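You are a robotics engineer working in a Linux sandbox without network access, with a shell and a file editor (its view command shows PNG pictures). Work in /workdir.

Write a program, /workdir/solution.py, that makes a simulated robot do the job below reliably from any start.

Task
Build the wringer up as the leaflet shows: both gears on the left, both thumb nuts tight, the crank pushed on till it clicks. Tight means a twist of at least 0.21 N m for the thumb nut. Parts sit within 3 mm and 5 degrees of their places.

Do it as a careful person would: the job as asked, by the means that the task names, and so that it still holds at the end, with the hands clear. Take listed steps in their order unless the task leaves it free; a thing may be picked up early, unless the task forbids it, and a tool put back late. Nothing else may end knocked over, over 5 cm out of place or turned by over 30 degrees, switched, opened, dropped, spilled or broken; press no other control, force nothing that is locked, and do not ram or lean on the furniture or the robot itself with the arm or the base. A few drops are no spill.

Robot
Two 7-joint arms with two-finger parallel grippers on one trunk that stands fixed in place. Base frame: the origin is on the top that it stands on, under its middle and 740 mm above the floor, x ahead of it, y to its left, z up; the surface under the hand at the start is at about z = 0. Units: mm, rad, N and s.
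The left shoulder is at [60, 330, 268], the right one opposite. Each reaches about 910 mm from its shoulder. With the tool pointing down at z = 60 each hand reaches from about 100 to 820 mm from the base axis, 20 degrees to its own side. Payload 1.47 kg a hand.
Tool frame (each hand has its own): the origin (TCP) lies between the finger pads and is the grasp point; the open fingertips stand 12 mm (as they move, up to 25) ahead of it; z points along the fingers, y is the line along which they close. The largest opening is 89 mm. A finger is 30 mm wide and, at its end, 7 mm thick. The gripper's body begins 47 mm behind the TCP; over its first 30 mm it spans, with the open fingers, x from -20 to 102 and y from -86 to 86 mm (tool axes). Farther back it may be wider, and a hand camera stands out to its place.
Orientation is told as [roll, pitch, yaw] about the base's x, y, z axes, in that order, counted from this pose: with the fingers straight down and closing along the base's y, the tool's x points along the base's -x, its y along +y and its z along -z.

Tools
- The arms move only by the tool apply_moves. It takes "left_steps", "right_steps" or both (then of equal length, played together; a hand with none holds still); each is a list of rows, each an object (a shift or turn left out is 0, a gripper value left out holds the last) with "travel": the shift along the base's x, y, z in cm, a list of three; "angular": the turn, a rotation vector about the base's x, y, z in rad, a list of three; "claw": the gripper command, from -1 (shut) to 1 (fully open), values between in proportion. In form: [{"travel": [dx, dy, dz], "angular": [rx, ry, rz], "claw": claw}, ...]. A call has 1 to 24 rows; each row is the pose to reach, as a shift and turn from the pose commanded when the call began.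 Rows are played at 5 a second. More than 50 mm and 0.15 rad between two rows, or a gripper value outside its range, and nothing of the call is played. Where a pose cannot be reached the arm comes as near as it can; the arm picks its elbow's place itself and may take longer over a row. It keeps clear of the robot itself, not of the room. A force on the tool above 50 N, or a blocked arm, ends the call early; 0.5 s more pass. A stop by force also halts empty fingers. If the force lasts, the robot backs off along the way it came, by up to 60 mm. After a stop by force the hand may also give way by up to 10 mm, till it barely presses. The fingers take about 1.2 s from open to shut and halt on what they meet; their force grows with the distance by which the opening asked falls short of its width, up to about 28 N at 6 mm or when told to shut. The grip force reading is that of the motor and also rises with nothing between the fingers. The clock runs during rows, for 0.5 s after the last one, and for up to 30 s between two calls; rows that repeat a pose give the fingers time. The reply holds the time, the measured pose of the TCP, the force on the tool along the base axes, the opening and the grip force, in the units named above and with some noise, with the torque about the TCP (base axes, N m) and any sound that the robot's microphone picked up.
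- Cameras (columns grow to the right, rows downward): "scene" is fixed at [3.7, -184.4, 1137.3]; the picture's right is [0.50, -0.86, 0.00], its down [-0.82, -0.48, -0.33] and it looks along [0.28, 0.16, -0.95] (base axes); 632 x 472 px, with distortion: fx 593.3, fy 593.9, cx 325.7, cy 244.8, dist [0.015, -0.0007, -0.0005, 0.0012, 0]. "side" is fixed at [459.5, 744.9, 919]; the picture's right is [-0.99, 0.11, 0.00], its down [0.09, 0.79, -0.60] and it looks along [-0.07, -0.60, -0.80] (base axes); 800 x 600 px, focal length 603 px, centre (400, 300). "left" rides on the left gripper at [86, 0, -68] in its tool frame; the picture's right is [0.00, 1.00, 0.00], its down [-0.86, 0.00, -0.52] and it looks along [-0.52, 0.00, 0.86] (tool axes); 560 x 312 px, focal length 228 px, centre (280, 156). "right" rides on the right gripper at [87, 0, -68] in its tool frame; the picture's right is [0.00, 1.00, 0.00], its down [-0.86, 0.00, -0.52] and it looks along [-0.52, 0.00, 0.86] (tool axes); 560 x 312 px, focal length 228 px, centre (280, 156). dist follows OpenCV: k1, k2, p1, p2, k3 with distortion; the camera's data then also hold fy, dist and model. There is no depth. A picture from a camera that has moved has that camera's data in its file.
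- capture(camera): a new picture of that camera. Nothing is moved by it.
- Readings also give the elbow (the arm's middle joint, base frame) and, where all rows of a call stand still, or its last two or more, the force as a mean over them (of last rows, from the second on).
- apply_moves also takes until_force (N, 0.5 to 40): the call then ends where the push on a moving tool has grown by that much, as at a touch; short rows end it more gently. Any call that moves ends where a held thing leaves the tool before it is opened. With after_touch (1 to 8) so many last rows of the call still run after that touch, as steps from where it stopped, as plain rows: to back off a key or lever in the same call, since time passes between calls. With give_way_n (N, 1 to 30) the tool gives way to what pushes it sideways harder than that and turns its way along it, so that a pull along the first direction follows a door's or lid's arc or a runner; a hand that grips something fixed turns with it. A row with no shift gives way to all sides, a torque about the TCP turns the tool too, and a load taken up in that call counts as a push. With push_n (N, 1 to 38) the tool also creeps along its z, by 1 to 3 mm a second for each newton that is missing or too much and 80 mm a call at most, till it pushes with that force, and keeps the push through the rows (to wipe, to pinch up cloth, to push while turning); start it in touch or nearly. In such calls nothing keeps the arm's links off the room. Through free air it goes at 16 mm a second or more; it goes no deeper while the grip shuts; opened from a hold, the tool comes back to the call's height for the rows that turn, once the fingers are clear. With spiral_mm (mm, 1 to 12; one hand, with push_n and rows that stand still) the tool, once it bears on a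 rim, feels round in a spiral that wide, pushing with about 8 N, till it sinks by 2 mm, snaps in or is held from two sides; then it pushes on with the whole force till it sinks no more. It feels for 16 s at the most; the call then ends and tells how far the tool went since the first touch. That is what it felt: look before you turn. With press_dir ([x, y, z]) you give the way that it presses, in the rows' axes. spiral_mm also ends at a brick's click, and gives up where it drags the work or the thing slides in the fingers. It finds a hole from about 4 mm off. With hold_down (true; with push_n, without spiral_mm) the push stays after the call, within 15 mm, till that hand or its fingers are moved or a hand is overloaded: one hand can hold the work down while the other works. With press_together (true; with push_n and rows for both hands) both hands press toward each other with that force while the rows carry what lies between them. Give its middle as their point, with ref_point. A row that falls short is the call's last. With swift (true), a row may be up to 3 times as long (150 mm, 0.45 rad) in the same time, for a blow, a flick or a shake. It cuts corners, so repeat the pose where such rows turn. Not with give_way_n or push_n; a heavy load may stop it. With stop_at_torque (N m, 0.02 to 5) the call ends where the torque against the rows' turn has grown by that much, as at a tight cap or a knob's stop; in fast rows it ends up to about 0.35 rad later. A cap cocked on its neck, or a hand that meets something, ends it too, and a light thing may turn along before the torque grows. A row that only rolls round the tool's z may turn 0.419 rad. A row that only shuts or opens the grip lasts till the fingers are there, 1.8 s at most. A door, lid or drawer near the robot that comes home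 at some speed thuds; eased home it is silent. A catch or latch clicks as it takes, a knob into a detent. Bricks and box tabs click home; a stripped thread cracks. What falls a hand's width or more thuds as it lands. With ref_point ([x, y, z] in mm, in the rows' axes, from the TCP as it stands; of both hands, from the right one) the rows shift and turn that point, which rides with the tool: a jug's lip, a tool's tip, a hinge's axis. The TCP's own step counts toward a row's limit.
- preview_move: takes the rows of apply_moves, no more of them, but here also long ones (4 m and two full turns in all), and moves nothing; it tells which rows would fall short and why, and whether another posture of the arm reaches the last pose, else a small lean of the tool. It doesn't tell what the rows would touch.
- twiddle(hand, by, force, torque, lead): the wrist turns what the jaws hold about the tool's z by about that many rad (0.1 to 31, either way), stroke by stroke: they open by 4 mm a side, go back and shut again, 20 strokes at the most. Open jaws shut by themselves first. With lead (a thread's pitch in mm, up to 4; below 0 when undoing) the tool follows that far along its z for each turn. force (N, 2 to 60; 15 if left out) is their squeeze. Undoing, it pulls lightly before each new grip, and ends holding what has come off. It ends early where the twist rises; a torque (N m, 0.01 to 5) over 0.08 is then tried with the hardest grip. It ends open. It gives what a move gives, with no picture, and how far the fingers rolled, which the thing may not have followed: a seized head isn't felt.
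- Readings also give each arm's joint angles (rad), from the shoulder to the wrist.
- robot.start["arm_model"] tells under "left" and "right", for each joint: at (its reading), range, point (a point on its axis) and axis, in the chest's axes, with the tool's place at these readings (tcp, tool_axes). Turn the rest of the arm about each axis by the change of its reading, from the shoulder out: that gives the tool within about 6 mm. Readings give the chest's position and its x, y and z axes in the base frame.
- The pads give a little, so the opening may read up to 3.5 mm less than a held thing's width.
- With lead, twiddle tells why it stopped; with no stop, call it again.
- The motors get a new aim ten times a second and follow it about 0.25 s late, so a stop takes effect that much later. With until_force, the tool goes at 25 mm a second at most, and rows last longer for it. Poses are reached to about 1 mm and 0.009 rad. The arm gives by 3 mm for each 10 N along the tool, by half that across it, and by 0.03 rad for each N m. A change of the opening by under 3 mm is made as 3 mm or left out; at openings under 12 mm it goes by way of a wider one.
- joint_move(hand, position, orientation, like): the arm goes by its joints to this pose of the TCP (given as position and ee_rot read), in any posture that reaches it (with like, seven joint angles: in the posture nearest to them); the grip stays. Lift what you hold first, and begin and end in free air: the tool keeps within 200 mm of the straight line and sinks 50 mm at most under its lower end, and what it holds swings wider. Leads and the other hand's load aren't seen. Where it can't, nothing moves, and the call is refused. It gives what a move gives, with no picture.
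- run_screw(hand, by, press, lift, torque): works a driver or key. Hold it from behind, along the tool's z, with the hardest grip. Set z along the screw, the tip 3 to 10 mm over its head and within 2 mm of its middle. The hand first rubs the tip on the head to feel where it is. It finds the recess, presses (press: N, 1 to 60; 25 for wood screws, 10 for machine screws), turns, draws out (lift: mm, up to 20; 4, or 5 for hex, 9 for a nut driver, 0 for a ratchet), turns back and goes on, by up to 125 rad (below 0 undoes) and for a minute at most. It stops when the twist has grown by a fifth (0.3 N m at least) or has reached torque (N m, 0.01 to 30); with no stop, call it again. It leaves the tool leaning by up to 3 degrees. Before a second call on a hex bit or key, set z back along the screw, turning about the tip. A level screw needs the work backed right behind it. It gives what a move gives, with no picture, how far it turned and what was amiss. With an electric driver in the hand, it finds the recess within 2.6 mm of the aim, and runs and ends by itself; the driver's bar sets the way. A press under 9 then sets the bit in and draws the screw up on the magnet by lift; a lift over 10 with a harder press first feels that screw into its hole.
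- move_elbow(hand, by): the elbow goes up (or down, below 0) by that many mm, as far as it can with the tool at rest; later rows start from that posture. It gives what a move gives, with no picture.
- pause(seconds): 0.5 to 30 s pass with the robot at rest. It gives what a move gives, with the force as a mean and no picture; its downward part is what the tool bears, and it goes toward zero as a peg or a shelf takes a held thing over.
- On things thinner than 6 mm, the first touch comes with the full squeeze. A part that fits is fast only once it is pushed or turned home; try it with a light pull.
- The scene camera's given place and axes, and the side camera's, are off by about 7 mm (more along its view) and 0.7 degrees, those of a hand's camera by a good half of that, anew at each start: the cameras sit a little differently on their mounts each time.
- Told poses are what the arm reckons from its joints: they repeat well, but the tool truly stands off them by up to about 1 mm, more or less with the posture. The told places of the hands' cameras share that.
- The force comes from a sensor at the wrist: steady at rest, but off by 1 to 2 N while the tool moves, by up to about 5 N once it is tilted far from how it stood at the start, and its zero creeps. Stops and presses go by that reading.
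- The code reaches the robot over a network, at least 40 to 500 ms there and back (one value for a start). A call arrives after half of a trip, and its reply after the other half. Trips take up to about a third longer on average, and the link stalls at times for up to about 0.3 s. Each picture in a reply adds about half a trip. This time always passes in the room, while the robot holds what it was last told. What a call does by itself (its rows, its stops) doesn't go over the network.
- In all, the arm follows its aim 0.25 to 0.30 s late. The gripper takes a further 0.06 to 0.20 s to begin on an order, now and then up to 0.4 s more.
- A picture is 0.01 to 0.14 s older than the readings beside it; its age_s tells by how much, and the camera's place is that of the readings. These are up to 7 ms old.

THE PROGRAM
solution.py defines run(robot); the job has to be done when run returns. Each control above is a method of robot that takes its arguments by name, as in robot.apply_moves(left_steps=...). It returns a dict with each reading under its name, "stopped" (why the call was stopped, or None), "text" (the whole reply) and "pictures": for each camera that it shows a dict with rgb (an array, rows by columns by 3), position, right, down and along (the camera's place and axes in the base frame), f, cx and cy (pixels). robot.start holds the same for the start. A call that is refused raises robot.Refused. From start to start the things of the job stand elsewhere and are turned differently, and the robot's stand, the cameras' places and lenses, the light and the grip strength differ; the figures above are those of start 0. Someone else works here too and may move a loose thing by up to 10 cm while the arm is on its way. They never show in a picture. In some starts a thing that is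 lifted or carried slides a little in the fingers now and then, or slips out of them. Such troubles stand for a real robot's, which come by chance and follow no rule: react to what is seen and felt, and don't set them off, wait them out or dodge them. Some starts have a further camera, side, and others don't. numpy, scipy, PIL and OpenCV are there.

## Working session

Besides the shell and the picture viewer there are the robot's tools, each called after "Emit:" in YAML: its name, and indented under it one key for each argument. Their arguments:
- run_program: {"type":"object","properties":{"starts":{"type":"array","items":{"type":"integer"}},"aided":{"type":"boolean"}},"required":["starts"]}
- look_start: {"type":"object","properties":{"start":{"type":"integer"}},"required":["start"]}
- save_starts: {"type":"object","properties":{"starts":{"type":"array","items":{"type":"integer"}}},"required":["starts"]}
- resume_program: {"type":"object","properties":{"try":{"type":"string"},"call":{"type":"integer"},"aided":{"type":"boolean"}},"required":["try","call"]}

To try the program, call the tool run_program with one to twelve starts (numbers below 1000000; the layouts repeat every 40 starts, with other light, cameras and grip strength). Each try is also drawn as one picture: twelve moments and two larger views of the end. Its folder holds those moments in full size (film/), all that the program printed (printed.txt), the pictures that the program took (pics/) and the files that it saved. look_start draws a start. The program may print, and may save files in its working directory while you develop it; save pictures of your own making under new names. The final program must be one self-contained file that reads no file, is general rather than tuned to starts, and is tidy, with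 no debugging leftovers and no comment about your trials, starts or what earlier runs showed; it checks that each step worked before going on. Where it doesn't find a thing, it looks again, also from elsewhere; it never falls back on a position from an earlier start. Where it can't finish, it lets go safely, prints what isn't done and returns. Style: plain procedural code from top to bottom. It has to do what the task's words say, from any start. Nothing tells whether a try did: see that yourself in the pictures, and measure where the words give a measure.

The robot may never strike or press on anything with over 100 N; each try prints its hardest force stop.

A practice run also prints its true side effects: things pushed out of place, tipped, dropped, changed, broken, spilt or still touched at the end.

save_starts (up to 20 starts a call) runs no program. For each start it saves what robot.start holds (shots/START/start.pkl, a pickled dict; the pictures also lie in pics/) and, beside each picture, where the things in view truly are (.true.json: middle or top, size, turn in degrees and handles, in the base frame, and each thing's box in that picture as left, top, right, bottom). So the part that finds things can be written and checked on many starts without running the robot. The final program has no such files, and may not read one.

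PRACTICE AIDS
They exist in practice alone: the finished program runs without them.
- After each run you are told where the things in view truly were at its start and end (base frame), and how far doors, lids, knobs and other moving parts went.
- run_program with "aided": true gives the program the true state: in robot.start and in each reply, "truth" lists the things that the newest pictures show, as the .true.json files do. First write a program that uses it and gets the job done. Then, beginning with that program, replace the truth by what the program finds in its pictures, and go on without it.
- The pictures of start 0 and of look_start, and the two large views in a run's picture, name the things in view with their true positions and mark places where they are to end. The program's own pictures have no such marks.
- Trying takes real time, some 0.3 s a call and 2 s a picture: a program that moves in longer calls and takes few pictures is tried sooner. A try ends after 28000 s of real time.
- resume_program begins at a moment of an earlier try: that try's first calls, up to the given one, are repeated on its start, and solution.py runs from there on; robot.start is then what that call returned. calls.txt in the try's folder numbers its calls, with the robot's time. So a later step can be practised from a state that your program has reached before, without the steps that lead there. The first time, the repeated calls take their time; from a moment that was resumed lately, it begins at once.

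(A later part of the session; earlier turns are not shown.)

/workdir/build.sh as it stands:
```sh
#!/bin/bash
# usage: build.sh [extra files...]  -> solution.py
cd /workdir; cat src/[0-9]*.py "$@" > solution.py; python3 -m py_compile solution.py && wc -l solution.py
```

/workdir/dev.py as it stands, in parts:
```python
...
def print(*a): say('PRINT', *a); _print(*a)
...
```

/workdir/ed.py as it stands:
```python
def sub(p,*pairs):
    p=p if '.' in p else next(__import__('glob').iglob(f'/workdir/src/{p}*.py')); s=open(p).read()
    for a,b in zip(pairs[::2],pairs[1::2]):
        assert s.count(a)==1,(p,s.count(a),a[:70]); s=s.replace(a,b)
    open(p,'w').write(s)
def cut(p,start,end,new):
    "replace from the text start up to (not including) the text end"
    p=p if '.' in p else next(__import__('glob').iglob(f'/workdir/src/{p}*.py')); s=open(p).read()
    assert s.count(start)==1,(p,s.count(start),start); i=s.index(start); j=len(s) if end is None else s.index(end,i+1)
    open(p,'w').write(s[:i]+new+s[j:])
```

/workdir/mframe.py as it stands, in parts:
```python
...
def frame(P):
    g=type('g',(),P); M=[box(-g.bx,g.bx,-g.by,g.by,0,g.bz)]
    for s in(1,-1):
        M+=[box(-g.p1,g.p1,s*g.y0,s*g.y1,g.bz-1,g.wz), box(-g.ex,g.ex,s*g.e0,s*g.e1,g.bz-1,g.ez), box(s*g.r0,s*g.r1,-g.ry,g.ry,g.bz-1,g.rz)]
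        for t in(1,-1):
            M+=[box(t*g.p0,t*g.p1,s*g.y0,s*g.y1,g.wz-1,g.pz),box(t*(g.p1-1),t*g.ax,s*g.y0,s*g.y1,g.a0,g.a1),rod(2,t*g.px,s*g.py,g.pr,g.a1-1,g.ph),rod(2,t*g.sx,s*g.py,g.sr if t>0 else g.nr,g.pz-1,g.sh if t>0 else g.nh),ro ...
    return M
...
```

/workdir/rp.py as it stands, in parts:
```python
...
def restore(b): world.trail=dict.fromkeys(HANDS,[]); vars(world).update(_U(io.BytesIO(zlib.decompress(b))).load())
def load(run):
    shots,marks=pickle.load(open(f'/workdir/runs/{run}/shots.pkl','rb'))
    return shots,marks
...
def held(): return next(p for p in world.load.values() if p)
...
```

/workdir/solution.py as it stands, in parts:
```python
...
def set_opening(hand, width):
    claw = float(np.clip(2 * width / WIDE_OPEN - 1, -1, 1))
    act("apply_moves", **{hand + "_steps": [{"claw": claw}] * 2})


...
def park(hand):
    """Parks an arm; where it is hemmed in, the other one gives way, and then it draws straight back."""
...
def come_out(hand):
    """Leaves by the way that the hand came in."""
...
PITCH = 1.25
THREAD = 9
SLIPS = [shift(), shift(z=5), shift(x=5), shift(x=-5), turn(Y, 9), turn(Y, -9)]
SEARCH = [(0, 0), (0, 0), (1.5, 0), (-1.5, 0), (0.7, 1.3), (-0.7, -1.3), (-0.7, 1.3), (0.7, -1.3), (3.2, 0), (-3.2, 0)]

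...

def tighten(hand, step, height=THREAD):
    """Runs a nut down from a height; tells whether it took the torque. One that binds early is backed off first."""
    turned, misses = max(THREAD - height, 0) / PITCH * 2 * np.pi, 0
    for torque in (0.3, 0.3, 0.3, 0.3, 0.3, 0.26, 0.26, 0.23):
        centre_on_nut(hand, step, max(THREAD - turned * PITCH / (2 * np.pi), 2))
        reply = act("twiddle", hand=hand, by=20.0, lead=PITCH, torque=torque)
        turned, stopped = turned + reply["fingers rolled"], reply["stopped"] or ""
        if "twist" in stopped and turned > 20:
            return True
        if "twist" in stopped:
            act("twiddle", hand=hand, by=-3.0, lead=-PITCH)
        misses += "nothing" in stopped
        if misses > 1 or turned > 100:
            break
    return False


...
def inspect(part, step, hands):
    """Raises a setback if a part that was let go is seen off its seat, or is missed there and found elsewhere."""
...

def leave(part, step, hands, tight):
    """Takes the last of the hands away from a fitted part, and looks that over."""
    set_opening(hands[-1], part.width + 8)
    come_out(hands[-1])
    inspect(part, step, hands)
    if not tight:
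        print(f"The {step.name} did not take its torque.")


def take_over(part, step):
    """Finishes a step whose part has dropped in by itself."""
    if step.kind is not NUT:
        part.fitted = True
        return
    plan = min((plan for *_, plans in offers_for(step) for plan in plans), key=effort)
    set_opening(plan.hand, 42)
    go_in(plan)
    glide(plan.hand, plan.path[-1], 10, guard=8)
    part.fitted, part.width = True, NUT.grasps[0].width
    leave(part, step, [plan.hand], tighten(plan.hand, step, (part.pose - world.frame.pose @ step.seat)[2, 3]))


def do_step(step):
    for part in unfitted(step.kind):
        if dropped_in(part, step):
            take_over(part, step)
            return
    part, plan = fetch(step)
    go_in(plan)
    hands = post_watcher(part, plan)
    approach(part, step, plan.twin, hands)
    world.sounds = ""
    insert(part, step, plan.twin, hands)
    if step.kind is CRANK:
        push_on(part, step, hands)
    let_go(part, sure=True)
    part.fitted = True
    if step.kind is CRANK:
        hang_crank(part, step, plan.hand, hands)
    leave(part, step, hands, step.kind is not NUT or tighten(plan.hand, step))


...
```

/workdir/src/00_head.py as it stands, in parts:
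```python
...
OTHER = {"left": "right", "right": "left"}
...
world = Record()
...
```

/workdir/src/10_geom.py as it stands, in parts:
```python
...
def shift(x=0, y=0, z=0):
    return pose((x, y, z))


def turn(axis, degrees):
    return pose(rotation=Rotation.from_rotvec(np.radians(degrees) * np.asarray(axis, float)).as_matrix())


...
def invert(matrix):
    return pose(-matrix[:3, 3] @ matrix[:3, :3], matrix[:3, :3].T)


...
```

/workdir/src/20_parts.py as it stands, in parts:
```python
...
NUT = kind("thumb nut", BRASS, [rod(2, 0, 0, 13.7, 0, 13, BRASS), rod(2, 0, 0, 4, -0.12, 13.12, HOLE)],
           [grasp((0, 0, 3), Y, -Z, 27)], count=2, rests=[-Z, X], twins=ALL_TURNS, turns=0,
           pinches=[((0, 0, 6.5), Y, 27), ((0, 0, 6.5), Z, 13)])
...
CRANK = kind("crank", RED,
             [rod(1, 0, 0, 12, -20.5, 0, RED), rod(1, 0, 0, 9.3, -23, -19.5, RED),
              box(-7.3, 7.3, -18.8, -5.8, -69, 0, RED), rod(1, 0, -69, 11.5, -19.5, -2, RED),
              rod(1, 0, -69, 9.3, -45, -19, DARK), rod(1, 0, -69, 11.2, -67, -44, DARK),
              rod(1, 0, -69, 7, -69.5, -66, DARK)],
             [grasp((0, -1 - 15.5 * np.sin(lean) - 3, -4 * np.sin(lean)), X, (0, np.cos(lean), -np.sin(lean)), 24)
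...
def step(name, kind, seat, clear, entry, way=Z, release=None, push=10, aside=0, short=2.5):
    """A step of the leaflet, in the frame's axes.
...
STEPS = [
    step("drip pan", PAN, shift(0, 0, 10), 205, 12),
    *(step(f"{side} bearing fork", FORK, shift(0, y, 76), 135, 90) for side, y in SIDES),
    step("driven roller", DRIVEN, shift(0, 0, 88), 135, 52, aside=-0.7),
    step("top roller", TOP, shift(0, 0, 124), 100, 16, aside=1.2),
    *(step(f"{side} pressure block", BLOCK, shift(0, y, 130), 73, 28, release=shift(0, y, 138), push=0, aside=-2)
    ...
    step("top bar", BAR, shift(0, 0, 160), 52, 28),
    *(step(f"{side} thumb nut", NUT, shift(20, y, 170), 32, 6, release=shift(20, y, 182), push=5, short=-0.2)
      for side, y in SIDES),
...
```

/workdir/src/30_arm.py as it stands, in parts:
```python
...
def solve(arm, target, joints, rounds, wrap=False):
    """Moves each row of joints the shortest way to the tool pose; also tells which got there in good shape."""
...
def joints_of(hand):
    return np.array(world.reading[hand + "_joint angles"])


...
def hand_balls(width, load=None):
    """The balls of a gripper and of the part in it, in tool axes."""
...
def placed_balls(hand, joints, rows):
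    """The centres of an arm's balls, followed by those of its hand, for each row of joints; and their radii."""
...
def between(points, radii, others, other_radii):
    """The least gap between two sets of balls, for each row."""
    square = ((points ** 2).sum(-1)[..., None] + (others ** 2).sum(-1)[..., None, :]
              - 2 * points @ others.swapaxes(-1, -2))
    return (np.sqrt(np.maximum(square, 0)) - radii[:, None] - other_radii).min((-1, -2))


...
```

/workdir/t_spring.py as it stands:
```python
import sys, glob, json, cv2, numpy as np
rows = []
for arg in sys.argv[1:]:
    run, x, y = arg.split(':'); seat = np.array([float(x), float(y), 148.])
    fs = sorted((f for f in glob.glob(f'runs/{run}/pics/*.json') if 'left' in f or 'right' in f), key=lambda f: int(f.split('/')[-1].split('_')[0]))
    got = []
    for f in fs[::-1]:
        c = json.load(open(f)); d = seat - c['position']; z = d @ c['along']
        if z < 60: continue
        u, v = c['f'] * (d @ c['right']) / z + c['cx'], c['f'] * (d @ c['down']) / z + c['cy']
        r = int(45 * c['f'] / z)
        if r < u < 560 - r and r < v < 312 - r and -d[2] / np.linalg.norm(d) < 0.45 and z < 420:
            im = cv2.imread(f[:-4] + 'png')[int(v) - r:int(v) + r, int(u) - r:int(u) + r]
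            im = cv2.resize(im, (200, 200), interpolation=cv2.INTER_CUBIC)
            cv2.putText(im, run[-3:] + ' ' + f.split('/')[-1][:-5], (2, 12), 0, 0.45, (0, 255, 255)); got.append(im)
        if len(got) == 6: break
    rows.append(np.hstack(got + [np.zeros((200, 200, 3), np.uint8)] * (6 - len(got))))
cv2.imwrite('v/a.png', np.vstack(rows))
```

View /workdir/v/a.png

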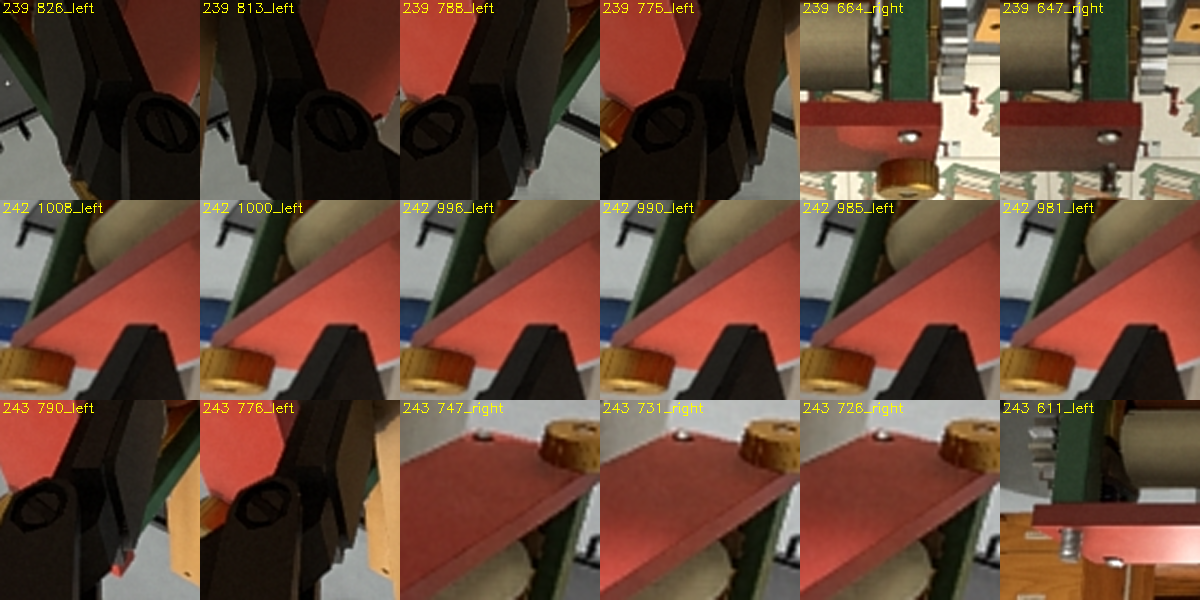

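```bash
cd /workdir; python3 - <<'EOF'
s = open('t_spring.py').read()
s = s.replace("and -d[2] / np.linalg.norm(d) < 0.45 and z < 420:", "and z < 420:")
s = s.replace("            cv2.putText(", "            m = im[75:125, 75:125].astype(int)\n            if ((m[..., 0] > m[..., 2] + 25) & (m[..., 0] > m[..., 1] + 12)).mean() < 0.08: continue\n            cv2.putText(")
open('t_spring.py', 'w').write(s)
EOF
python3 t_spring.py 041_start239:340:160 041_start242:340:160 041_start243:290:10
```

```text
(no output)
```

View /workdir/v/a.png

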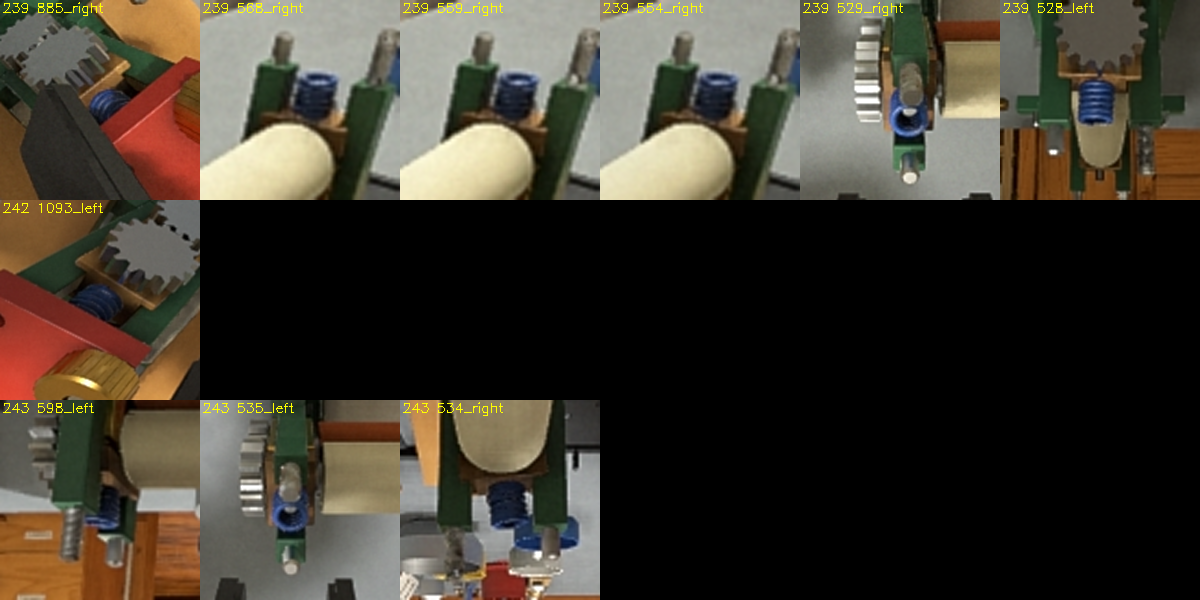

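```bash
cd /workdir; rm -rf src_bak6; cp -r src src_bak6; cat > t_x.py <<'EOF'
from rp import *
import glob
for f in sorted(glob.glob('runs/040*/shots.pkl')):
    run = f.split('/')[1]; shots, marks = load(run)
    for m in marks[::-1]:
        if m[0] != 'measure_grip': continue
        restore(m[2])
        if held().kind is CRANK: break
    else: continue
    p = held(); s = [s for s in shots if s[0] > m[1]][0]; world.reading = s[3]
    seat = world.frame.pose @ STEPS[-1].seat
    o = OTHER[p.hand]; pr, rr = placed_balls(o, joints_of(o)[None], hand_balls(89)); out = []
    for back in (0, 70):
      for a in (-26, 0, 15):
        tool = seat @ shift(y=-back) @ turn(Y, a) @ invert(p.grip)
        j, ok = solve(world.arms[p.hand], tool, joints_of(p.hand)[None], 20)
        pl, rl = placed_balls(p.hand, j, hand_balls(40))
        out.append(between(pl, rl, pr[0], rr)[0].round())
    print(run, p.hand, out)
EOF
python3 t_x.py; grep -h "inspect" -B1 runs/0[34]*/log.txt | grep -A1 "tighten True" | grep inspect | awk '{print $0}' | sed 's/.*inspect //' | head -80 | cut -c1-60 | paste - - ; sed -n 1,400p src/45_map.py | grep -n "def plan_look" -A22; grep -n "def snap" -A14 src/40_see.py
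```

```text
040_start224 right [np.float64(35.0), np.float64(34.0), np.float64(32.0), np.float64(33.0), np.float64(34.0), np.float64(33.0)]
040_start225 right [np.float64(74.0), np.float64(74.0), np.float64(74.0), np.float64(74.0), np.float64(73.0), np.float64(74.0)]
040_start226 right [np.float64(35.0), np.float64(33.0), np.float64(32.0), np.float64(35.0), np.float64(36.0), np.float64(34.0)]
040_start227 right [np.float64(93.0), np.float64(96.0), np.float64(89.0), np.float64(101.0), np.float64(103.0), np.float64(94.0)]
040_start228 right [np.float64(76.0), np.float64(74.0), np.float64(74.0), np.float64(76.0), np.float64(74.0), np.float64(74.0)]
040_start229 right [np.float64(34.0), np.float64(32.0), np.float64(31.0), np.float64(30.0), np.float64(34.0), np.float64(32.0)]
040_start230 right [np.float64(96.0), np.float64(97.0), np.float64(88.0), np.float64(98.0), np.float64(99.0), np.float64(94.0)]
040_start231 right [np.float64(90.0), np.float64(60.0), np.float64(35.0), np.float64(97.0), np.float64(76.0), np.float64(56.0)]
040_start232 right [np.float64(70.0), np.float64(68.0), np.float64(68.0), np.float64(70.0), np.float64(68.0), np.float64(68.0)]
040_start233 right [np.float64(118.0), np.float64(117.0), np.float64(119.0), np.float64(164.0), np.float64(161.0), np.float64(162.0)]
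040_start235 right [np.float64(101.0), np.float64(101.0), np.float64(97.0), np.float64(106.0), np.float64(106.0), np.float64(104.0)]
[ 0.7 -0.1  0.8  1.  -0.7 -0. ] sup 0.69  cpu 0.3	[-0.   0.1  0.6 -0.5 -1.6 -0. ] sup 0.71  cpu 0.5
[ 0.2  0.   1.2  0.4 -2.1  0. ] sup 0.78  cpu 0.4	[-1.2  0.3  1.9  0.2 -0.8  0. ] sup 0.63  cpu 0.5
[-0.4  0.1  0.8  0.  -1.4 -0. ] sup 0.70  cpu 0.3	[ 0.9  0.1  1.5  0.7 -2.6 -0. ] sup 0.88  cpu 0.5
[ 0.4  0.   0.5  1.7 -0.3  0. ] sup 0.71  cpu 0.3	[ 0.3  0.1  0.9 -1.5  0.7 -0. ] sup 0.72  cpu 0.3
[-0.5 -0.6  0.9  0.6 -1.8 -0. ] sup 0.69  cpu 0.4	[ 1.1 -0.3  1.5 -1.7 -2.2  0. ] sup 0.88  cpu 0.5
[-0.5 -0.5  1.3 -0.5 -1.2 -0. ] sup 0.70  cpu 0.4	[ 1.4 -0.1  1.6 -0.8 -1.5  0. ] sup 0.79  cpu 0.5
[-0.  -0.3  0.5 -1.8  0.6 -0. ] sup 0.79  cpu 0.5	[ 0.4 -0.4  0.5 -1.6  1.2 -0. ] sup 0.76  cpu 0.4
[-0.3  0.4  1.2  0.9 -2.2 -0. ] sup 0.79  cpu 0.4	[ 0.5 -0.4  0.9 -2.7 -1.9  0. ] sup 0.90  cpu 0.5
[-1.2  0.1  1.5  0.4  0.1  0. ] sup 0.71  cpu 0.4	[ 1.7  0.1  1.5  1.5 -2.7  0. ] sup 0.90  cpu 0.5
[ 0.7  0.2  1.4  2.7 -0.5  0. ] sup 0.73  cpu 0.5	[-0.1 -1.   1.4 -1.5  1.1 -0. ] sup 0.65  cpu 0.4
[-1.   0.1  1.2  0.3 -0.5 -0. ] sup 0.67  cpu 0.4	[ 0.4 -0.3  0.5 -3.  -0.9  0. ] sup 0.94  cpu 0.5
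[ 0.1 -0.   0.6 -1.3  0.5 -0. ] sup 0.78  cpu 0.4	[ 0.5 -0.6  0.9 -1.9  1.2 -0. ] sup 0.77  cpu 0.4
[ 0.3  0.1  1.  -0.7  1.  -0. ] sup 0.85  cpu 0.4	[ 0.1 -0.2  1.2 -0.2  2.1  0. ] sup 0.68  cpu 0.4
[ 0.3 -0.7  0.7 -0.9  0.8  0. ] sup 0.69  cpu 0.3	[ 0.4 -0.3 -0.2 -0.8 -1.6 -0. ] sup 0.81  cpu 0.4
[ 0.3 -0.2  1.  -0.6  1.8  0. ] sup 0.80  cpu 0.3	[ 0.3 -0.4  0.5 -0.7  2.2 -0. ] sup 0.83  cpu 0.4
[-1.6  0.   2.   1.  -0.1  0. ] sup 0.68  cpu 0.4	[ 0.1 -0.3  0.7 -2.6 -0.7 -0. ] sup 0.92  cpu 0.4
[ 0.2  0.   0.9  1.  -0.3 -0. ] sup 0.64  cpu 0.3	[ 0.3 -0.2  1.  -2.6 -1.5  0. ] sup 0.90  cpu 0.4
[ 0.6  0.3  0.6 -1.4 -0.9 -0. ] sup 0.80  cpu 0.4	[ 0.4 -0.5  0.9 -1.1  1.5 -0. ] sup 0.78  cpu 0.3
[ 0.   0.   0.8 -2.2  0.6 -0. ] sup 0.64  cpu 0.3	[-0.  -0.4  0.9 -2.1 -1.9 -0. ] sup 0.91  cpu 0.4
[-0.1  0.1  0.9  0.1 -1.8 -0. ] sup 0.70  cpu 0.3	[-0.2  0.   0.7 -1.  -0.1  0. ] sup 0.93  cpu 0.5
[ 0.5 -0.5  0.7 -2.1 -1.4 -0. ] sup 0.78  cpu 0.3	[ 0.1 -0.4  0.7 -2.6 -0.6 -0. ] sup 0.90  cpu 0.5
[ 0.9 -0.1  1.   2.5 -1.7  0. ] sup 0.70  cpu 0.3	[ 1.6 -0.2  1.5 -1.5 -1.1  0. ] sup 0.87  cpu 0.4
[-1.4  0.1  2.2  0.3 -0.4  0. ] sup 0.66  cpu 0.2	[-0.1 -1.5  2.7  1.6 -0.7  0. ] sup 0.62  cpu 0.2
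[-1.7 -0.3  1.9  0.6  0.   0. ] sup 0.70  cpu 0.4	[-0.5  0.1 -0.  -2.3 -1.1 -0. ] sup 0.84  cpu 0.4
[ 0.1  0.   1.4 -1.  -0.8  0. ] sup 0.80  cpu 0.3	[ 0.4 -0.4  0.9 -2.3  0.1 -0. ] sup 0.95  cpu 0.5
[ 0.3 -0.1  0.6 -1.3  1.8 -0. ] sup 0.75  cpu 0.4	[-0.7  0.1 -0.3 -1.6 -1.   0. ] sup 0.84  cpu 0.4
[ 0.9  0.4  1.6 -1.  -0.9  0. ] sup 0.89  cpu 0.4	[-0.4  0.1  0.  -2.7 -0.1 -0. ] sup 0.78  cpu 0.2
[-0.3 -0.2  0.9  0.6 -1.4 -0. ] sup 0.43  cpu 0.4	[0.3 0.1 1.3 1.2 1.8 0. ] sup 0.69  cpu 0.3
[-0.6 -0.1  0.9  0.  -1.2  0. ] sup 0.69  cpu 0.3	[ 0.9 -0.7  1.5 -2.1 -2.3  0. ] sup 0.86  cpu 0.5
[ 0.6 -0.   0.5 -1.8  0.5 -0. ] sup 0.64  cpu 0.3	[ 0.2 -0.2  0.  -1.4 -1.5 -0. ] sup 0.83  cpu 0.4
[-0.7 -0.3  1.3  1.2 -0.5 -0. ] sup 0.65  cpu 0.3	[ 0.9  0.1  1.2  0.5 -1.9  0. ] sup 0.82  cpu 0.4
[-0.   0.   0.6  1.9 -1.1  0. ] sup 0.73  cpu 0.4	[ 0.   0.1  0.4  1.1 -0.5 -0. ] sup 0.74  cpu 0.3
[-0.2 -0.4  0.5 -2.  -0.3  0. ] sup 0.77  cpu 0.4	[ 0.2 -0.2  1.1  0.1  1.9 -0. ] sup 0.81  cpu 0.4
[-0.2 -0.3  1.2 -1.1  1.3 -0. ] sup 0.77  cpu 0.3	[-0.4 -0.2  0.4 -0.1 -1.2  0. ] sup 0.68  cpu 0.4
[-0.4  0.1  1.3 -0.8 -1.  -0. ] sup 0.76  cpu 0.5	[-0.3  0.1  0.6 -0.   3.  -0. ] sup 0.75  cpu 0.5
[ 0.2  0.1  0.8 -1.1  1.7  0. ] sup 0.85  cpu 0.5	[ 0.2  0.1  0.8  1.9  1.8 -0. ] sup 0.73  cpu 0.5
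[ 0.4 -0.4  1.1 -0.6 -1.5  0. ] sup 0.89  cpu 0.7	[ 0.  -0.2  0.8 -1.7  0.7 -0. ] sup 0.71  cpu 0.4
[-0.2  0.2  1.1  0.4 -2.2  0. ] sup 0.75  cpu 0.4	[ 0.3 -0.4  0.8 -2.2 -1.5 -0. ] sup 0.96  cpu 0.7
[ 0.6 -0.2  0.8 -0.9  1.4 -0. ] sup 0.75  cpu 0.6	[ 0.4 -1.   1.1 -1.1 -2.8  0. ] sup 0.79  cpu 0.5
[-0.8  0.1  1.3  0.9 -1.1  0. ] sup 0.67  cpu 0.6	[ 0.1  0.3 -0.  -2.  -0.2 -0. ] sup 0.82  cpu 0.6
57:def snap(*hands):
58-    act("pause", seconds=0.5)
59-    return [make_view(hand, world.robot.capture(camera=hand)["pictures"][hand]) for hand in hands]
60-
61-
62-def likeness(layers, tint):
63-    """From 0 to 1, how well each pixel suits a tint."""
64-    if tint not in layers.likeness:
65-        hue, saturation, value = layers.hsv.transpose(2, 0, 1)
66-        if tint in COLOURS:
67-            wanted, leeway, least = COLOURS[tint]
68-            off = ((hue - wanted + 180) % 360 - 180) / leeway
69-            suits = np.exp(-(off * off) ** 2) * np.clip(saturation / least * 1.4 - 0.8, 0, 1)
70-            suits *= np.clip(value * 14 - 0.8, 0, 1)
71-        else:
```

```bash
cd /workdir; python3 - <<'EOF'
import re, glob
for f in sorted(glob.glob('/workdir/runs/03[5-9]*/log.txt') + glob.glob('/workdir/runs/040*/log.txt')):
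    on = False
    for l in open(f):
        if '=====' in l: on = 'nut' in l
        if on and ' insert ' in l: print(f.split('/')[-2], l.strip()[:120])
EOF
grep -n "right thumb nut" -A24 runs/040_start232/log.txt | head -60 | cut -c1-220
```

```text
035_start200 [604 977] insert at [ 20.3 110.  180.8   0.4   0.1 149.8] F [-0.7, 0.2, -0.5] cpu 0.3
035_start200 [676 1252] insert at [  20.3 -109.8  181.    -0.2   -0.   120. ] F [-1.5, 0.7, 1.0] cpu 0.7
035_start203 [595 1238] insert at [  20.3  109.5  180.    -0.4   -0.2 -119.8] F [0.0, 0.8, -0.4] cpu 0.3
035_start203 [675 1581] insert at [  19.  -110.1  180.8    0.    -0.3  119.9] F [-0.8, -0.2, -0.1] cpu 0.4
035_start205 [589 1016] insert at [  19.6  110.   179.8   -0.2   -0.3 -149.7] F [-0.4, -0.1, -0.4] cpu 0.4
035_start205 [636 1228] insert at [  20.1 -109.7  181.     0.1   -0.1  179.9] F [-0.6, 0.5, -0.3] cpu 0.3
035_start207 [587 1044] insert at [  20.3  109.8  180.9   -0.1   -0.  -120. ] F [0.4, 1.0, 0.7] cpu 0.7
035_start207 [626 1288] insert at [  20.1 -110.5  180.9   -0.2   -0.4  120.4] F [-0.4, 0.9, -0.1] cpu 0.2
035_start208 [618 1106] insert at [  20.   109.6  180.6    0.1   -0.1 -149.7] F [-0.1, -0.7, -0.3] cpu 0.7
035_start208 [665 1336] insert at [  20.1 -109.9  180.8    0.4   -0.4  179.8] F [-0.9, -0.8, 0.3] cpu 0.6
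035_start209 [643 1232] insert at [ 19.5 110.1 180.9  -0.2   0.3 149.8] F [-0.7, -0.1, -2.2] cpu 0.3
035_start209 [762 1593] insert at [  20.  -110.3  180.9    0.1    0.1  120.1] F [-1.3, 0.7, -1.5] cpu 0.5
035_start215 [617 1079] insert at [ 20.  109.7 180.3   0.2   0.2 150.2] F [0.8, 0.1, 0.0] cpu 0.3
035_start215 [664 1330] insert at [  20.3 -110.2  180.8    0.1    0.2  120.3] F [0.6, -0.4, 0.0] cpu 0.4
035_start217 [621 1009] insert at [ 19.8 109.9 180.7   0.   -0.3 149.9] F [-0.7, -0.4, -0.5] cpu 0.3
035_start217 [666 1245] insert at [  19.9 -109.8  180.4   -0.1   -0.1  120.3] F [-0.2, -0.9, -0.5] cpu 0.7
035_start218 [607 1192] insert at [  19.5  109.8  180.6    0.3    0.  -119.9] F [0.4, -0.1, 0.4] cpu 0.3
035_start218 [656 1441] insert at [  19.7 -109.9  180.8    0.1   -0.3  119.9] F [0.4, 0.5, -0.1] cpu 0.4
035_start219 [552 963] insert at [  19.9  109.7  180.6   -0.4   -0.  -119.8] F [0.4, -0.6, -1.0] cpu 0.8
035_start219 [597 1190] insert at [  19.9 -110.2  180.3    0.3    0.1 -150.1] F [0.7, 0.0, -1.1] cpu 0.6
035_start223 [658 1255] insert at [  20.1  109.3  180.6    0.1   -0.2 -150. ] F [0.7, 0.7, -0.7] cpu 0.3
035_start223 [708 1492] insert at [  20.3 -110.5  180.6   -0.4    0.   180. ] F [0.3, 0.1, -0.9] cpu 0.3
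040_start224 [624 1067] insert at [  19.9  110.2  180.1   -0.2   -0.4 -120. ] F [-0.4, 0.1, -0.8] cpu 0.5
040_start224 [727 1469] insert at [  20.1 -109.9  180.7    0.    -0.   120.1] F [0.2, -0.2, -1.0] cpu 0.5
040_start225 [570 1034] insert at [  20.2  110.1  180.9   -0.    -0.2 -150. ] F [-0.1, 0.1, -0.1] cpu 0.5
040_start225 [616 1278] insert at [  19.6 -109.3  180.8    0.2   -0.3  180. ] F [0.0, 0.1, -0.3] cpu 0.9
040_start226 [603 1092] insert at [  20.1  109.6  180.4   -0.3    0.1 -120. ] F [0.4, 0.3, -0.1] cpu 0.6
040_start226 [646 1324] insert at [  19.9 -109.8  180.3   -0.1    0.  -150.1] F [0.2, -0.2, 0.3] cpu 0.9
040_start227 [638 1291] insert at [ 19.7 109.8 180.8   0.1   0.3 150.1] F [0.4, -0.2, -0.9] cpu 0.4
040_start227 [681 1519] insert at [  19.8 -109.9  180.8    0.2    0.1  120.1] F [0.1, -0.7, -0.4] cpu 0.6
040_start228 [599 1126] insert at [  20.3  110.2  181.1   -0.1    0.  -149.8] F [0.4, 0.7, -1.0] cpu 0.9
040_start228 [644 1356] insert at [  20.1 -110.4  181.3    0.2    0.1 -179.8] F [-1.1, 1.7, 1.7] cpu 1.0
040_start229 [672 1219] insert at [ 20.3 110.3 179.9  -0.2   0.1 149.9] F [0.4, -0.1, -1.0] cpu 0.5
040_start229 [744 1519] insert at [  20.4 -109.8  180.    -0.2    0.1  120.2] F [-0.5, -0.2, -0.3] cpu 1.2
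040_start230 [645 1132] insert at [ 20.1 110.5 181.    0.   -0.3 150. ] F [-1.0, 1.1, 0.6] cpu 0.5
040_start230 [714 1413] insert at [  19.9 -110.2  181.    -0.2   -0.   120. ] F [-0.4, 1.2, 0.2] cpu 0.6
040_start231 [618 1068] insert at [ 19.7 110.1 180.2   0.2  -0.4 150.1] F [-0.3, 0.2, 0.0] cpu 0.5
040_start231 [665 1300] insert at [  20.1 -110.1  180.6    0.3   -0.3  119.9] F [-0.4, -0.1, -0.6] cpu 0.5
040_start232 [588 980] insert at [  19.9  110.4  180.6    0.2   -0.2 -149.9] F [0.4, -0.5, 0.1] cpu 0.4
040_start232 [634 1204] insert at [  19.4 -110.1  180.9   -0.2   -0.4 -179.9] F [0.7, 0.4, 0.3] cpu 0.5
040_start232 [1000 2179] insert at [  20.1 -109.8  180.5   -0.2    0.2  179.9] F [0.0, -0.6, 0.0] cpu 0.9
040_start233 [565 1012] insert at [ 20.2 110.1 180.3   0.2  -0.3 150.1] F [0.0, 0.0, -1.2] cpu 0.4
040_start233 [639 1331] insert at [  19.7 -110.   180.9   -0.2    0.1  120.2] F [-0.2, 0.1, -1.5] cpu 0.6
040_start235 [585 1108] insert at [ 19.9 110.  180.8   0.2   0.1 150.1] F [-0.3, -0.5, -0.2] cpu 0.4
040_start235 [631 1330] insert at [  19.9 -110.2  181.1   -0.4   -0.1 -120.2] F [-0.1, -1.1, 0.6] cpu 0.9
148:[601 1148] ===== right thumb nut
149-[609 1162] examine 0.95 [0.2 0.  0. ] cpu 0.0
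150-[614 1169] pick_up thumb nut right sup 0.95 moved [0.5 0.4 0. ] width 27.3 cost 2.4 lean 0 cpu 0.6
151-[621 1185] POSTURE left from [1.08, 0.28, -0.23, 1.83, -0.36, 0.61, -1.14] like [1.0, 0.46, -0.03, 2.16, 0.51, -1.63, -0.59] got [-0.0, -0.12, 0.95, 2.42, -2.6, 1.36, 2.49] None
152-[624 1196] post_watcher ['left', 'right'] cam [-45. 298. 299.] cpu 5.9
153-[627 1197] measure_grip 2 sup 0.89 change [-0.1  0.2 -0.6  0.1  0.1 -0. ] at [  20.2 -110.1  214.    -0.3   -0.1  179.9]  cpu 0.4
154-[632 1201] measure_grip 2 sup 0.86 change [-0.9  0.1 -0.2 -0.   0.1  0. ] at [  20.7 -109.8  188.1   -0.4   -0.1  180. ]  cpu 0.5
155-[634 1204] insert at [  19.4 -110.1  180.9   -0.2   -0.4 -179.9] F [0.7, 0.4, 0.3] cpu 0.5
156-[636 1206] centre_on_nut 9.0 moved [ 0.2  0.1 -1.5] cpu 0.0
157-[637 1206]    twiddle right [358.0, -359.9, 207.5] [0.4, 0.0, 0.5] 0.0 | fingers rolled: 0.0 / strokes: 0 / stopped: the jaws are shut, and hold nothing
158-[639 1211] centre_on_nut 9.0 moved [ 1.  -0.6 -0.1] cpu 0.0
159-[640 1211]    twiddle right [359.7, -359.9, 207.5] [0.4, -0.2, 0.3] 0.0 | fingers rolled: 0.0 / strokes: 0 / stopped: the jaws are shut, and hold nothing
160-[640 1214] tighten False cpu 0.0
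161-[651 1233] fit_at_seat 3 views sup 0.01 off [-0.7  0.4  0.1 -0.2 -0.2 -0. ] cpu 0.5
162-[657 1248] fit_at_seat 4 views sup 0.00 off [-0.8  0.3  0.4 -0.2 -0.3 -0. ] cpu 0.5
163-[672 1290] identify 1 views at [ 362.5 -172.8   25. ]: thumb nut 0.32 [ 365.8 -168.3   38.7] up [-1.  0.  0.] cpu 1.2
164-[675 1296] identify 2 views at [ 362.5 -172.8   25. ]: pressure block 0.28 [ 335.7 -201.1   34.7] up [-0.  -0.8 -0.6] cpu 5.5
165-[678 1307] identify 1 views at [ 370.  -197.8   51. ]: thumb nut 0.29 [ 346.1 -213.1   64.7] up [-1. -0.  0.] cpu 0.7
166-[681 1312] identify 2 views at [ 370.  -197.8   51. ]: bearing fork 0.28 [ 346.1 -196.5   69. ] up [-1.  0.  0.] cpu 5.7
167-[684 1324] identify 1 views at [ 377.5 -222.8   77. ]: thumb nut 0.00 [ 346.8 -230.    83.6] up [0. 0. 1.] cpu 0.8
168-[716 1384] POSTURE right from [0.47, -0.77, 0.3, 2.1, -0.11, 1.72, 0.07] like [0.98, -1.46, 0.34, 2.42, -0.4, 1.71, 0.94] got [2.9, -1.03, -0.04, 2.2, -0.63, 2.74, 2.4] None
169-[724 1400] identify 1 views at [377.5 139.7   0. ]: bearing fork 0.28 [398.7 111.1  18. ] up [-1.  0. -0.] cpu 0.9
170-[730 1413] identify 2 views at [377.5 139.7   0. ]: pressure block 0.35 [387.9 175.3  11.5] up [-0. -1. -0.] cpu 7.4
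171-[733 1426] identify 3 views at [377.5 139.7   0. ]: pressure block 0.24 [398.4 172.5  11.2] up [ 0. -0.  1.] cpu 9.2
172-[737 1443] identify 1 views at [ 692.5 -442.8    0. ]: pressure block 0.46 [ 660.9 -423.9   11. ] up [-0.  0.  1.] cpu 0.8
--
177:[750 1493] PRINT right thumb nut: the right thumb nut is not in its place
178:[750 1493] ===== right thumb nut
179-[750 1493] plan_relay False cpu 7.9
180-[750 1493] plan_rescue False cpu 70.7
181-[758 1541] examine 0.83 [ 0.9 -0.3  0. ] cpu 0.0
182-[761 1544]    apply_moves left [300.4, -298.4, 61.0] [-0.5, -1.3, 0.1] 0.0 | stopped in row 6 (left hand): the force on the tool changed by as much as was asked; the commanded pose now lies on the row's line, as far 
183-[766 1552] drag True thumb nut from [ 314.3 -310.7   28.5] to [ 324.3 -293.3   28.5] cpu 24.5
184-[778 1576] route none cpu 0.7
185-[778 1576] route none cpu 0.5
186-[778 1576] route none cpu 0.7
187-[786 1595] identify 1 views at [ 65.  122.2   0. ]: thumb nut 0.00 [ 54.9 145.    6.6] up [0. 0. 1.] cpu 0.7
188-[789 1598] identify 1 views at [ 40.  134.7   0. ]: bearing fork 0.00 [ 21.  154.5  25. ] up [0. 0. 1.] cpu 0.8
189-[792 1603] identify 1 views at [ 10.  104.7   0. ]: bearing fork 0.00 [ 4.9 74.1 25. ] up [0. 0. 1.] cpu 0.8
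190-[800 1633] identify 1 views at [ 317.5 -307.8   12. ]: thumb nut 0.93 [ 316.2 -305.9   25.7] up [-1. -0.  0.] cpu 1.0
191-[804 1640] identify 2 views at [ 317.5 -307.8   12. ]: thumb nut 0.97 [ 315.7 -306.6   25.8] up [-1.  0. -0.] cpu 1.7
192-[804 1640] find_again thumb nut cpu 35.0
193-[804 1640] plan_relay False cpu 7.7
194-[804 1640] plan_rescue False cpu 96.8
195-[811 1682] examine 0.83 [ 1.9  1.2 -0.1] cpu 0.0
196-[814 1685]    apply_moves left [307.1, -298.9, 61.5] [-0.2, -0.7, 0.0] 0.0 | stopped in row 6 (left hand): the force on the tool changed by as much as was asked; the commanded pose now lies on the row's line, as far 
197-[819 1694] drag True thumb nut from [ 315.7 -306.6   25.8] to [ 315.7 -266.6   25.8] cpu 24.1
198-[821 1700] POSTURE right from [0.97, -0.72, -1.58, 1.68, -0.09, 1.56, -0.04] like [0.1, -1.51, -0.4, 2.64, 0.1, 1.48, -0.8] got [-0.49, -1.3, -0.25, 2.61, 0.46, 1.65, -1.29] None
199-[837 1731] identify 1 views at [77.5 79.7  0. ]: bearing fork 0.00 [46.8 49.1 25. ] up [0. 0. 1.] cpu 1.0
200-[840 1736] identify 1 views at [127.5  49.7   0. ]: thumb nut 0.00 [132.4  38.9   6.6] up [0. 0. 1.] cpu 1.0
201-[844 1754] identify 1 views at [ 320.  -285.3   12. ]: thumb nut 0.92 [ 315.1 -285.9   18.6] up [-0.  0.  1.] cpu 0.8
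202-[848 1761] identify 2 views at [ 320.  -285.3   12. ]: thumb nut 0.95 [ 315.1 -286.4   18.7] up [-0. -0.  1.] cpu 1.8
--
215:[901 1931] PRINT right thumb nut: no way was found to bring the right thumb nut to its place
216:[901 1931] ===== right thumb nut
217-[918 1975] identify 1 views at [455.  139.7   0. ]: thumb nut 0.29 [466.6 112.4  13.7] up [-1.  0.  0.] cpu 0.8
218-[924 1990] identify 2 views at [455.  139.7   0. ]: pressure block 0.36 [461.6 166.7  11.5] up [-0. -1. -0.] cpu 4.9
219-[927 1999] identify 3 views at [455.  139.7   0. ]: bearing fork 0.28 [474.1 125.8  18.6] up [-1. -0.  0.] cpu 8.0
220-[930 2024] identify 1 views at [ 337.5 -277.8   12. ]: thumb nut 0.92 [ 326.5 -275.3   18.6] up [ 0. -0.  1.] cpu 1.0
221-[934 2034] identify 2 views at [ 337.5 -277.8   12. ]: thumb nut 0.95 [ 328.  -276.1   18.8] up [0. 0. 1.] cpu 1.8
```

```bash
cd /workdir; cat > e.py <<'EOF'
from ed import *
sub('60', '''def leave(part, step, hands, tight):
    """Takes the last of the hands away from a fitted part, and looks that over."""
    set_opening(hands[-1], part.width + 8)
    come_out(hands[-1])
    inspect(part, step, hands)
    if not tight:
        print(f"The {step.name} did not take its torque.")
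''', '''def leave(part, step, hands):
    """Takes the last of the hands away from a fitted part, and looks that over."""
    set_opening(hands[-1], part.width + 8)
    come_out(hands[-1])
    inspect(part, step, hands)


def finish_nut(part, step, hand, height):
    """Tightens a nut and leaves it. The other arm is parked first, as the turning hand swings wide."""
    with contextlib.suppress(Setback):
        park(OTHER[hand])
    tight = tighten(hand, step, height)
    leave(part, step, [hand])
    if not tight:
        print(f"The {step.name} did not take its torque.")
''',
'''    leave(part, step, [plan.hand], tighten(plan.hand, step, (part.pose - world.frame.pose @ step.seat)[2, 3]))
''', '''    finish_nut(part, step, plan.hand, (part.pose - world.frame.pose @ step.seat)[2, 3])
''',
'''    leave(part, step, hands, step.kind is not NUT or tighten(plan.hand, step))
''', '''    if step.kind is NUT:
        finish_nut(part, step, plan.hand, THREAD)
    else:
        leave(part, step, hands)
''',
'def tighten(hand, step, height=THREAD):', 'def tighten(hand, step, height):',
'if "twist" in stopped and turned > 20:', 'if "twist" in stopped and turned > FEWEST_TURNS * 2 * np.pi:',
'THREAD = 9\n', 'THREAD = 9\nFEWEST_TURNS = 5\n')
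sub('20', '''NUT, shift(20, y, 170), 32, 6, release=shift(20, y, 182), push=5, short=-0.2)''',
 '''NUT, shift(20, y, 170), 34.5, 8.5, release=shift(20, y, 179.5), push=5, short=2.3)''')
EOF
PYTHONPATH=. python3 e.py; ./build.sh; awk 'length>120' solution.py; grep -n "thumb nut" -A1 src/20_parts.py; grep -n "stops\[" src/*.py
```

```text
2310 solution.py
115:NUT = kind("thumb nut", BRASS, [rod(2, 0, 0, 13.7, 0, 13, BRASS), rod(2, 0, 0, 4, -0.12, 13.12, HOLE)],
116-           [grasp((0, 0, 3), Y, -Z, 27)], count=2, rests=[-Z, X], twins=ALL_TURNS, turns=0,
--
156:    *(step(f"{side} thumb nut", NUT, shift(20, y, 170), 34.5, 8.5, release=shift(20, y, 179.5), push=5, short=2.3)
157-      for side, y in SIDES),
src/60_fit.py:94:        line_up(part, step, twin, hands, step.stops[0], 8)
src/60_fit.py:95:        if glide(part.hand, tool_at(step, twin, part.grip, step.stops[2]), 10, guard=8):
src/60_fit.py:97:        draw_back(part, step, twin, step.stops[0])
src/60_fit.py:106:        line_up(part, step, twin, hands, step.stops[2], 2.5)
src/60_fit.py:110:            glide(hand, offset @ tool_at(step, twin, part.grip, step.stops[2]), 4, guard=8)
src/60_fit.py:116:        draw_back(part, step, twin, step.stops[2])
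src/60_fit.py:266:        trials = [propped(views, new_part(part.kind, shift(z=lift) @ seat), 8) for lift in range(0, step.stops[0], 12)]
```

```bash
cd /workdir; cat > e.py <<'EOF'
from ed import *
sub('20', '''34.5, 8.5, release=shift(20, y, 179.5), push=5, short=2.3)''', '''35, 9, release=shift(20, y, 179), push=5)''')
EOF
PYTHONPATH=. python3 e.py; ./build.sh dev.py
```

```text
2436 solution.py
```

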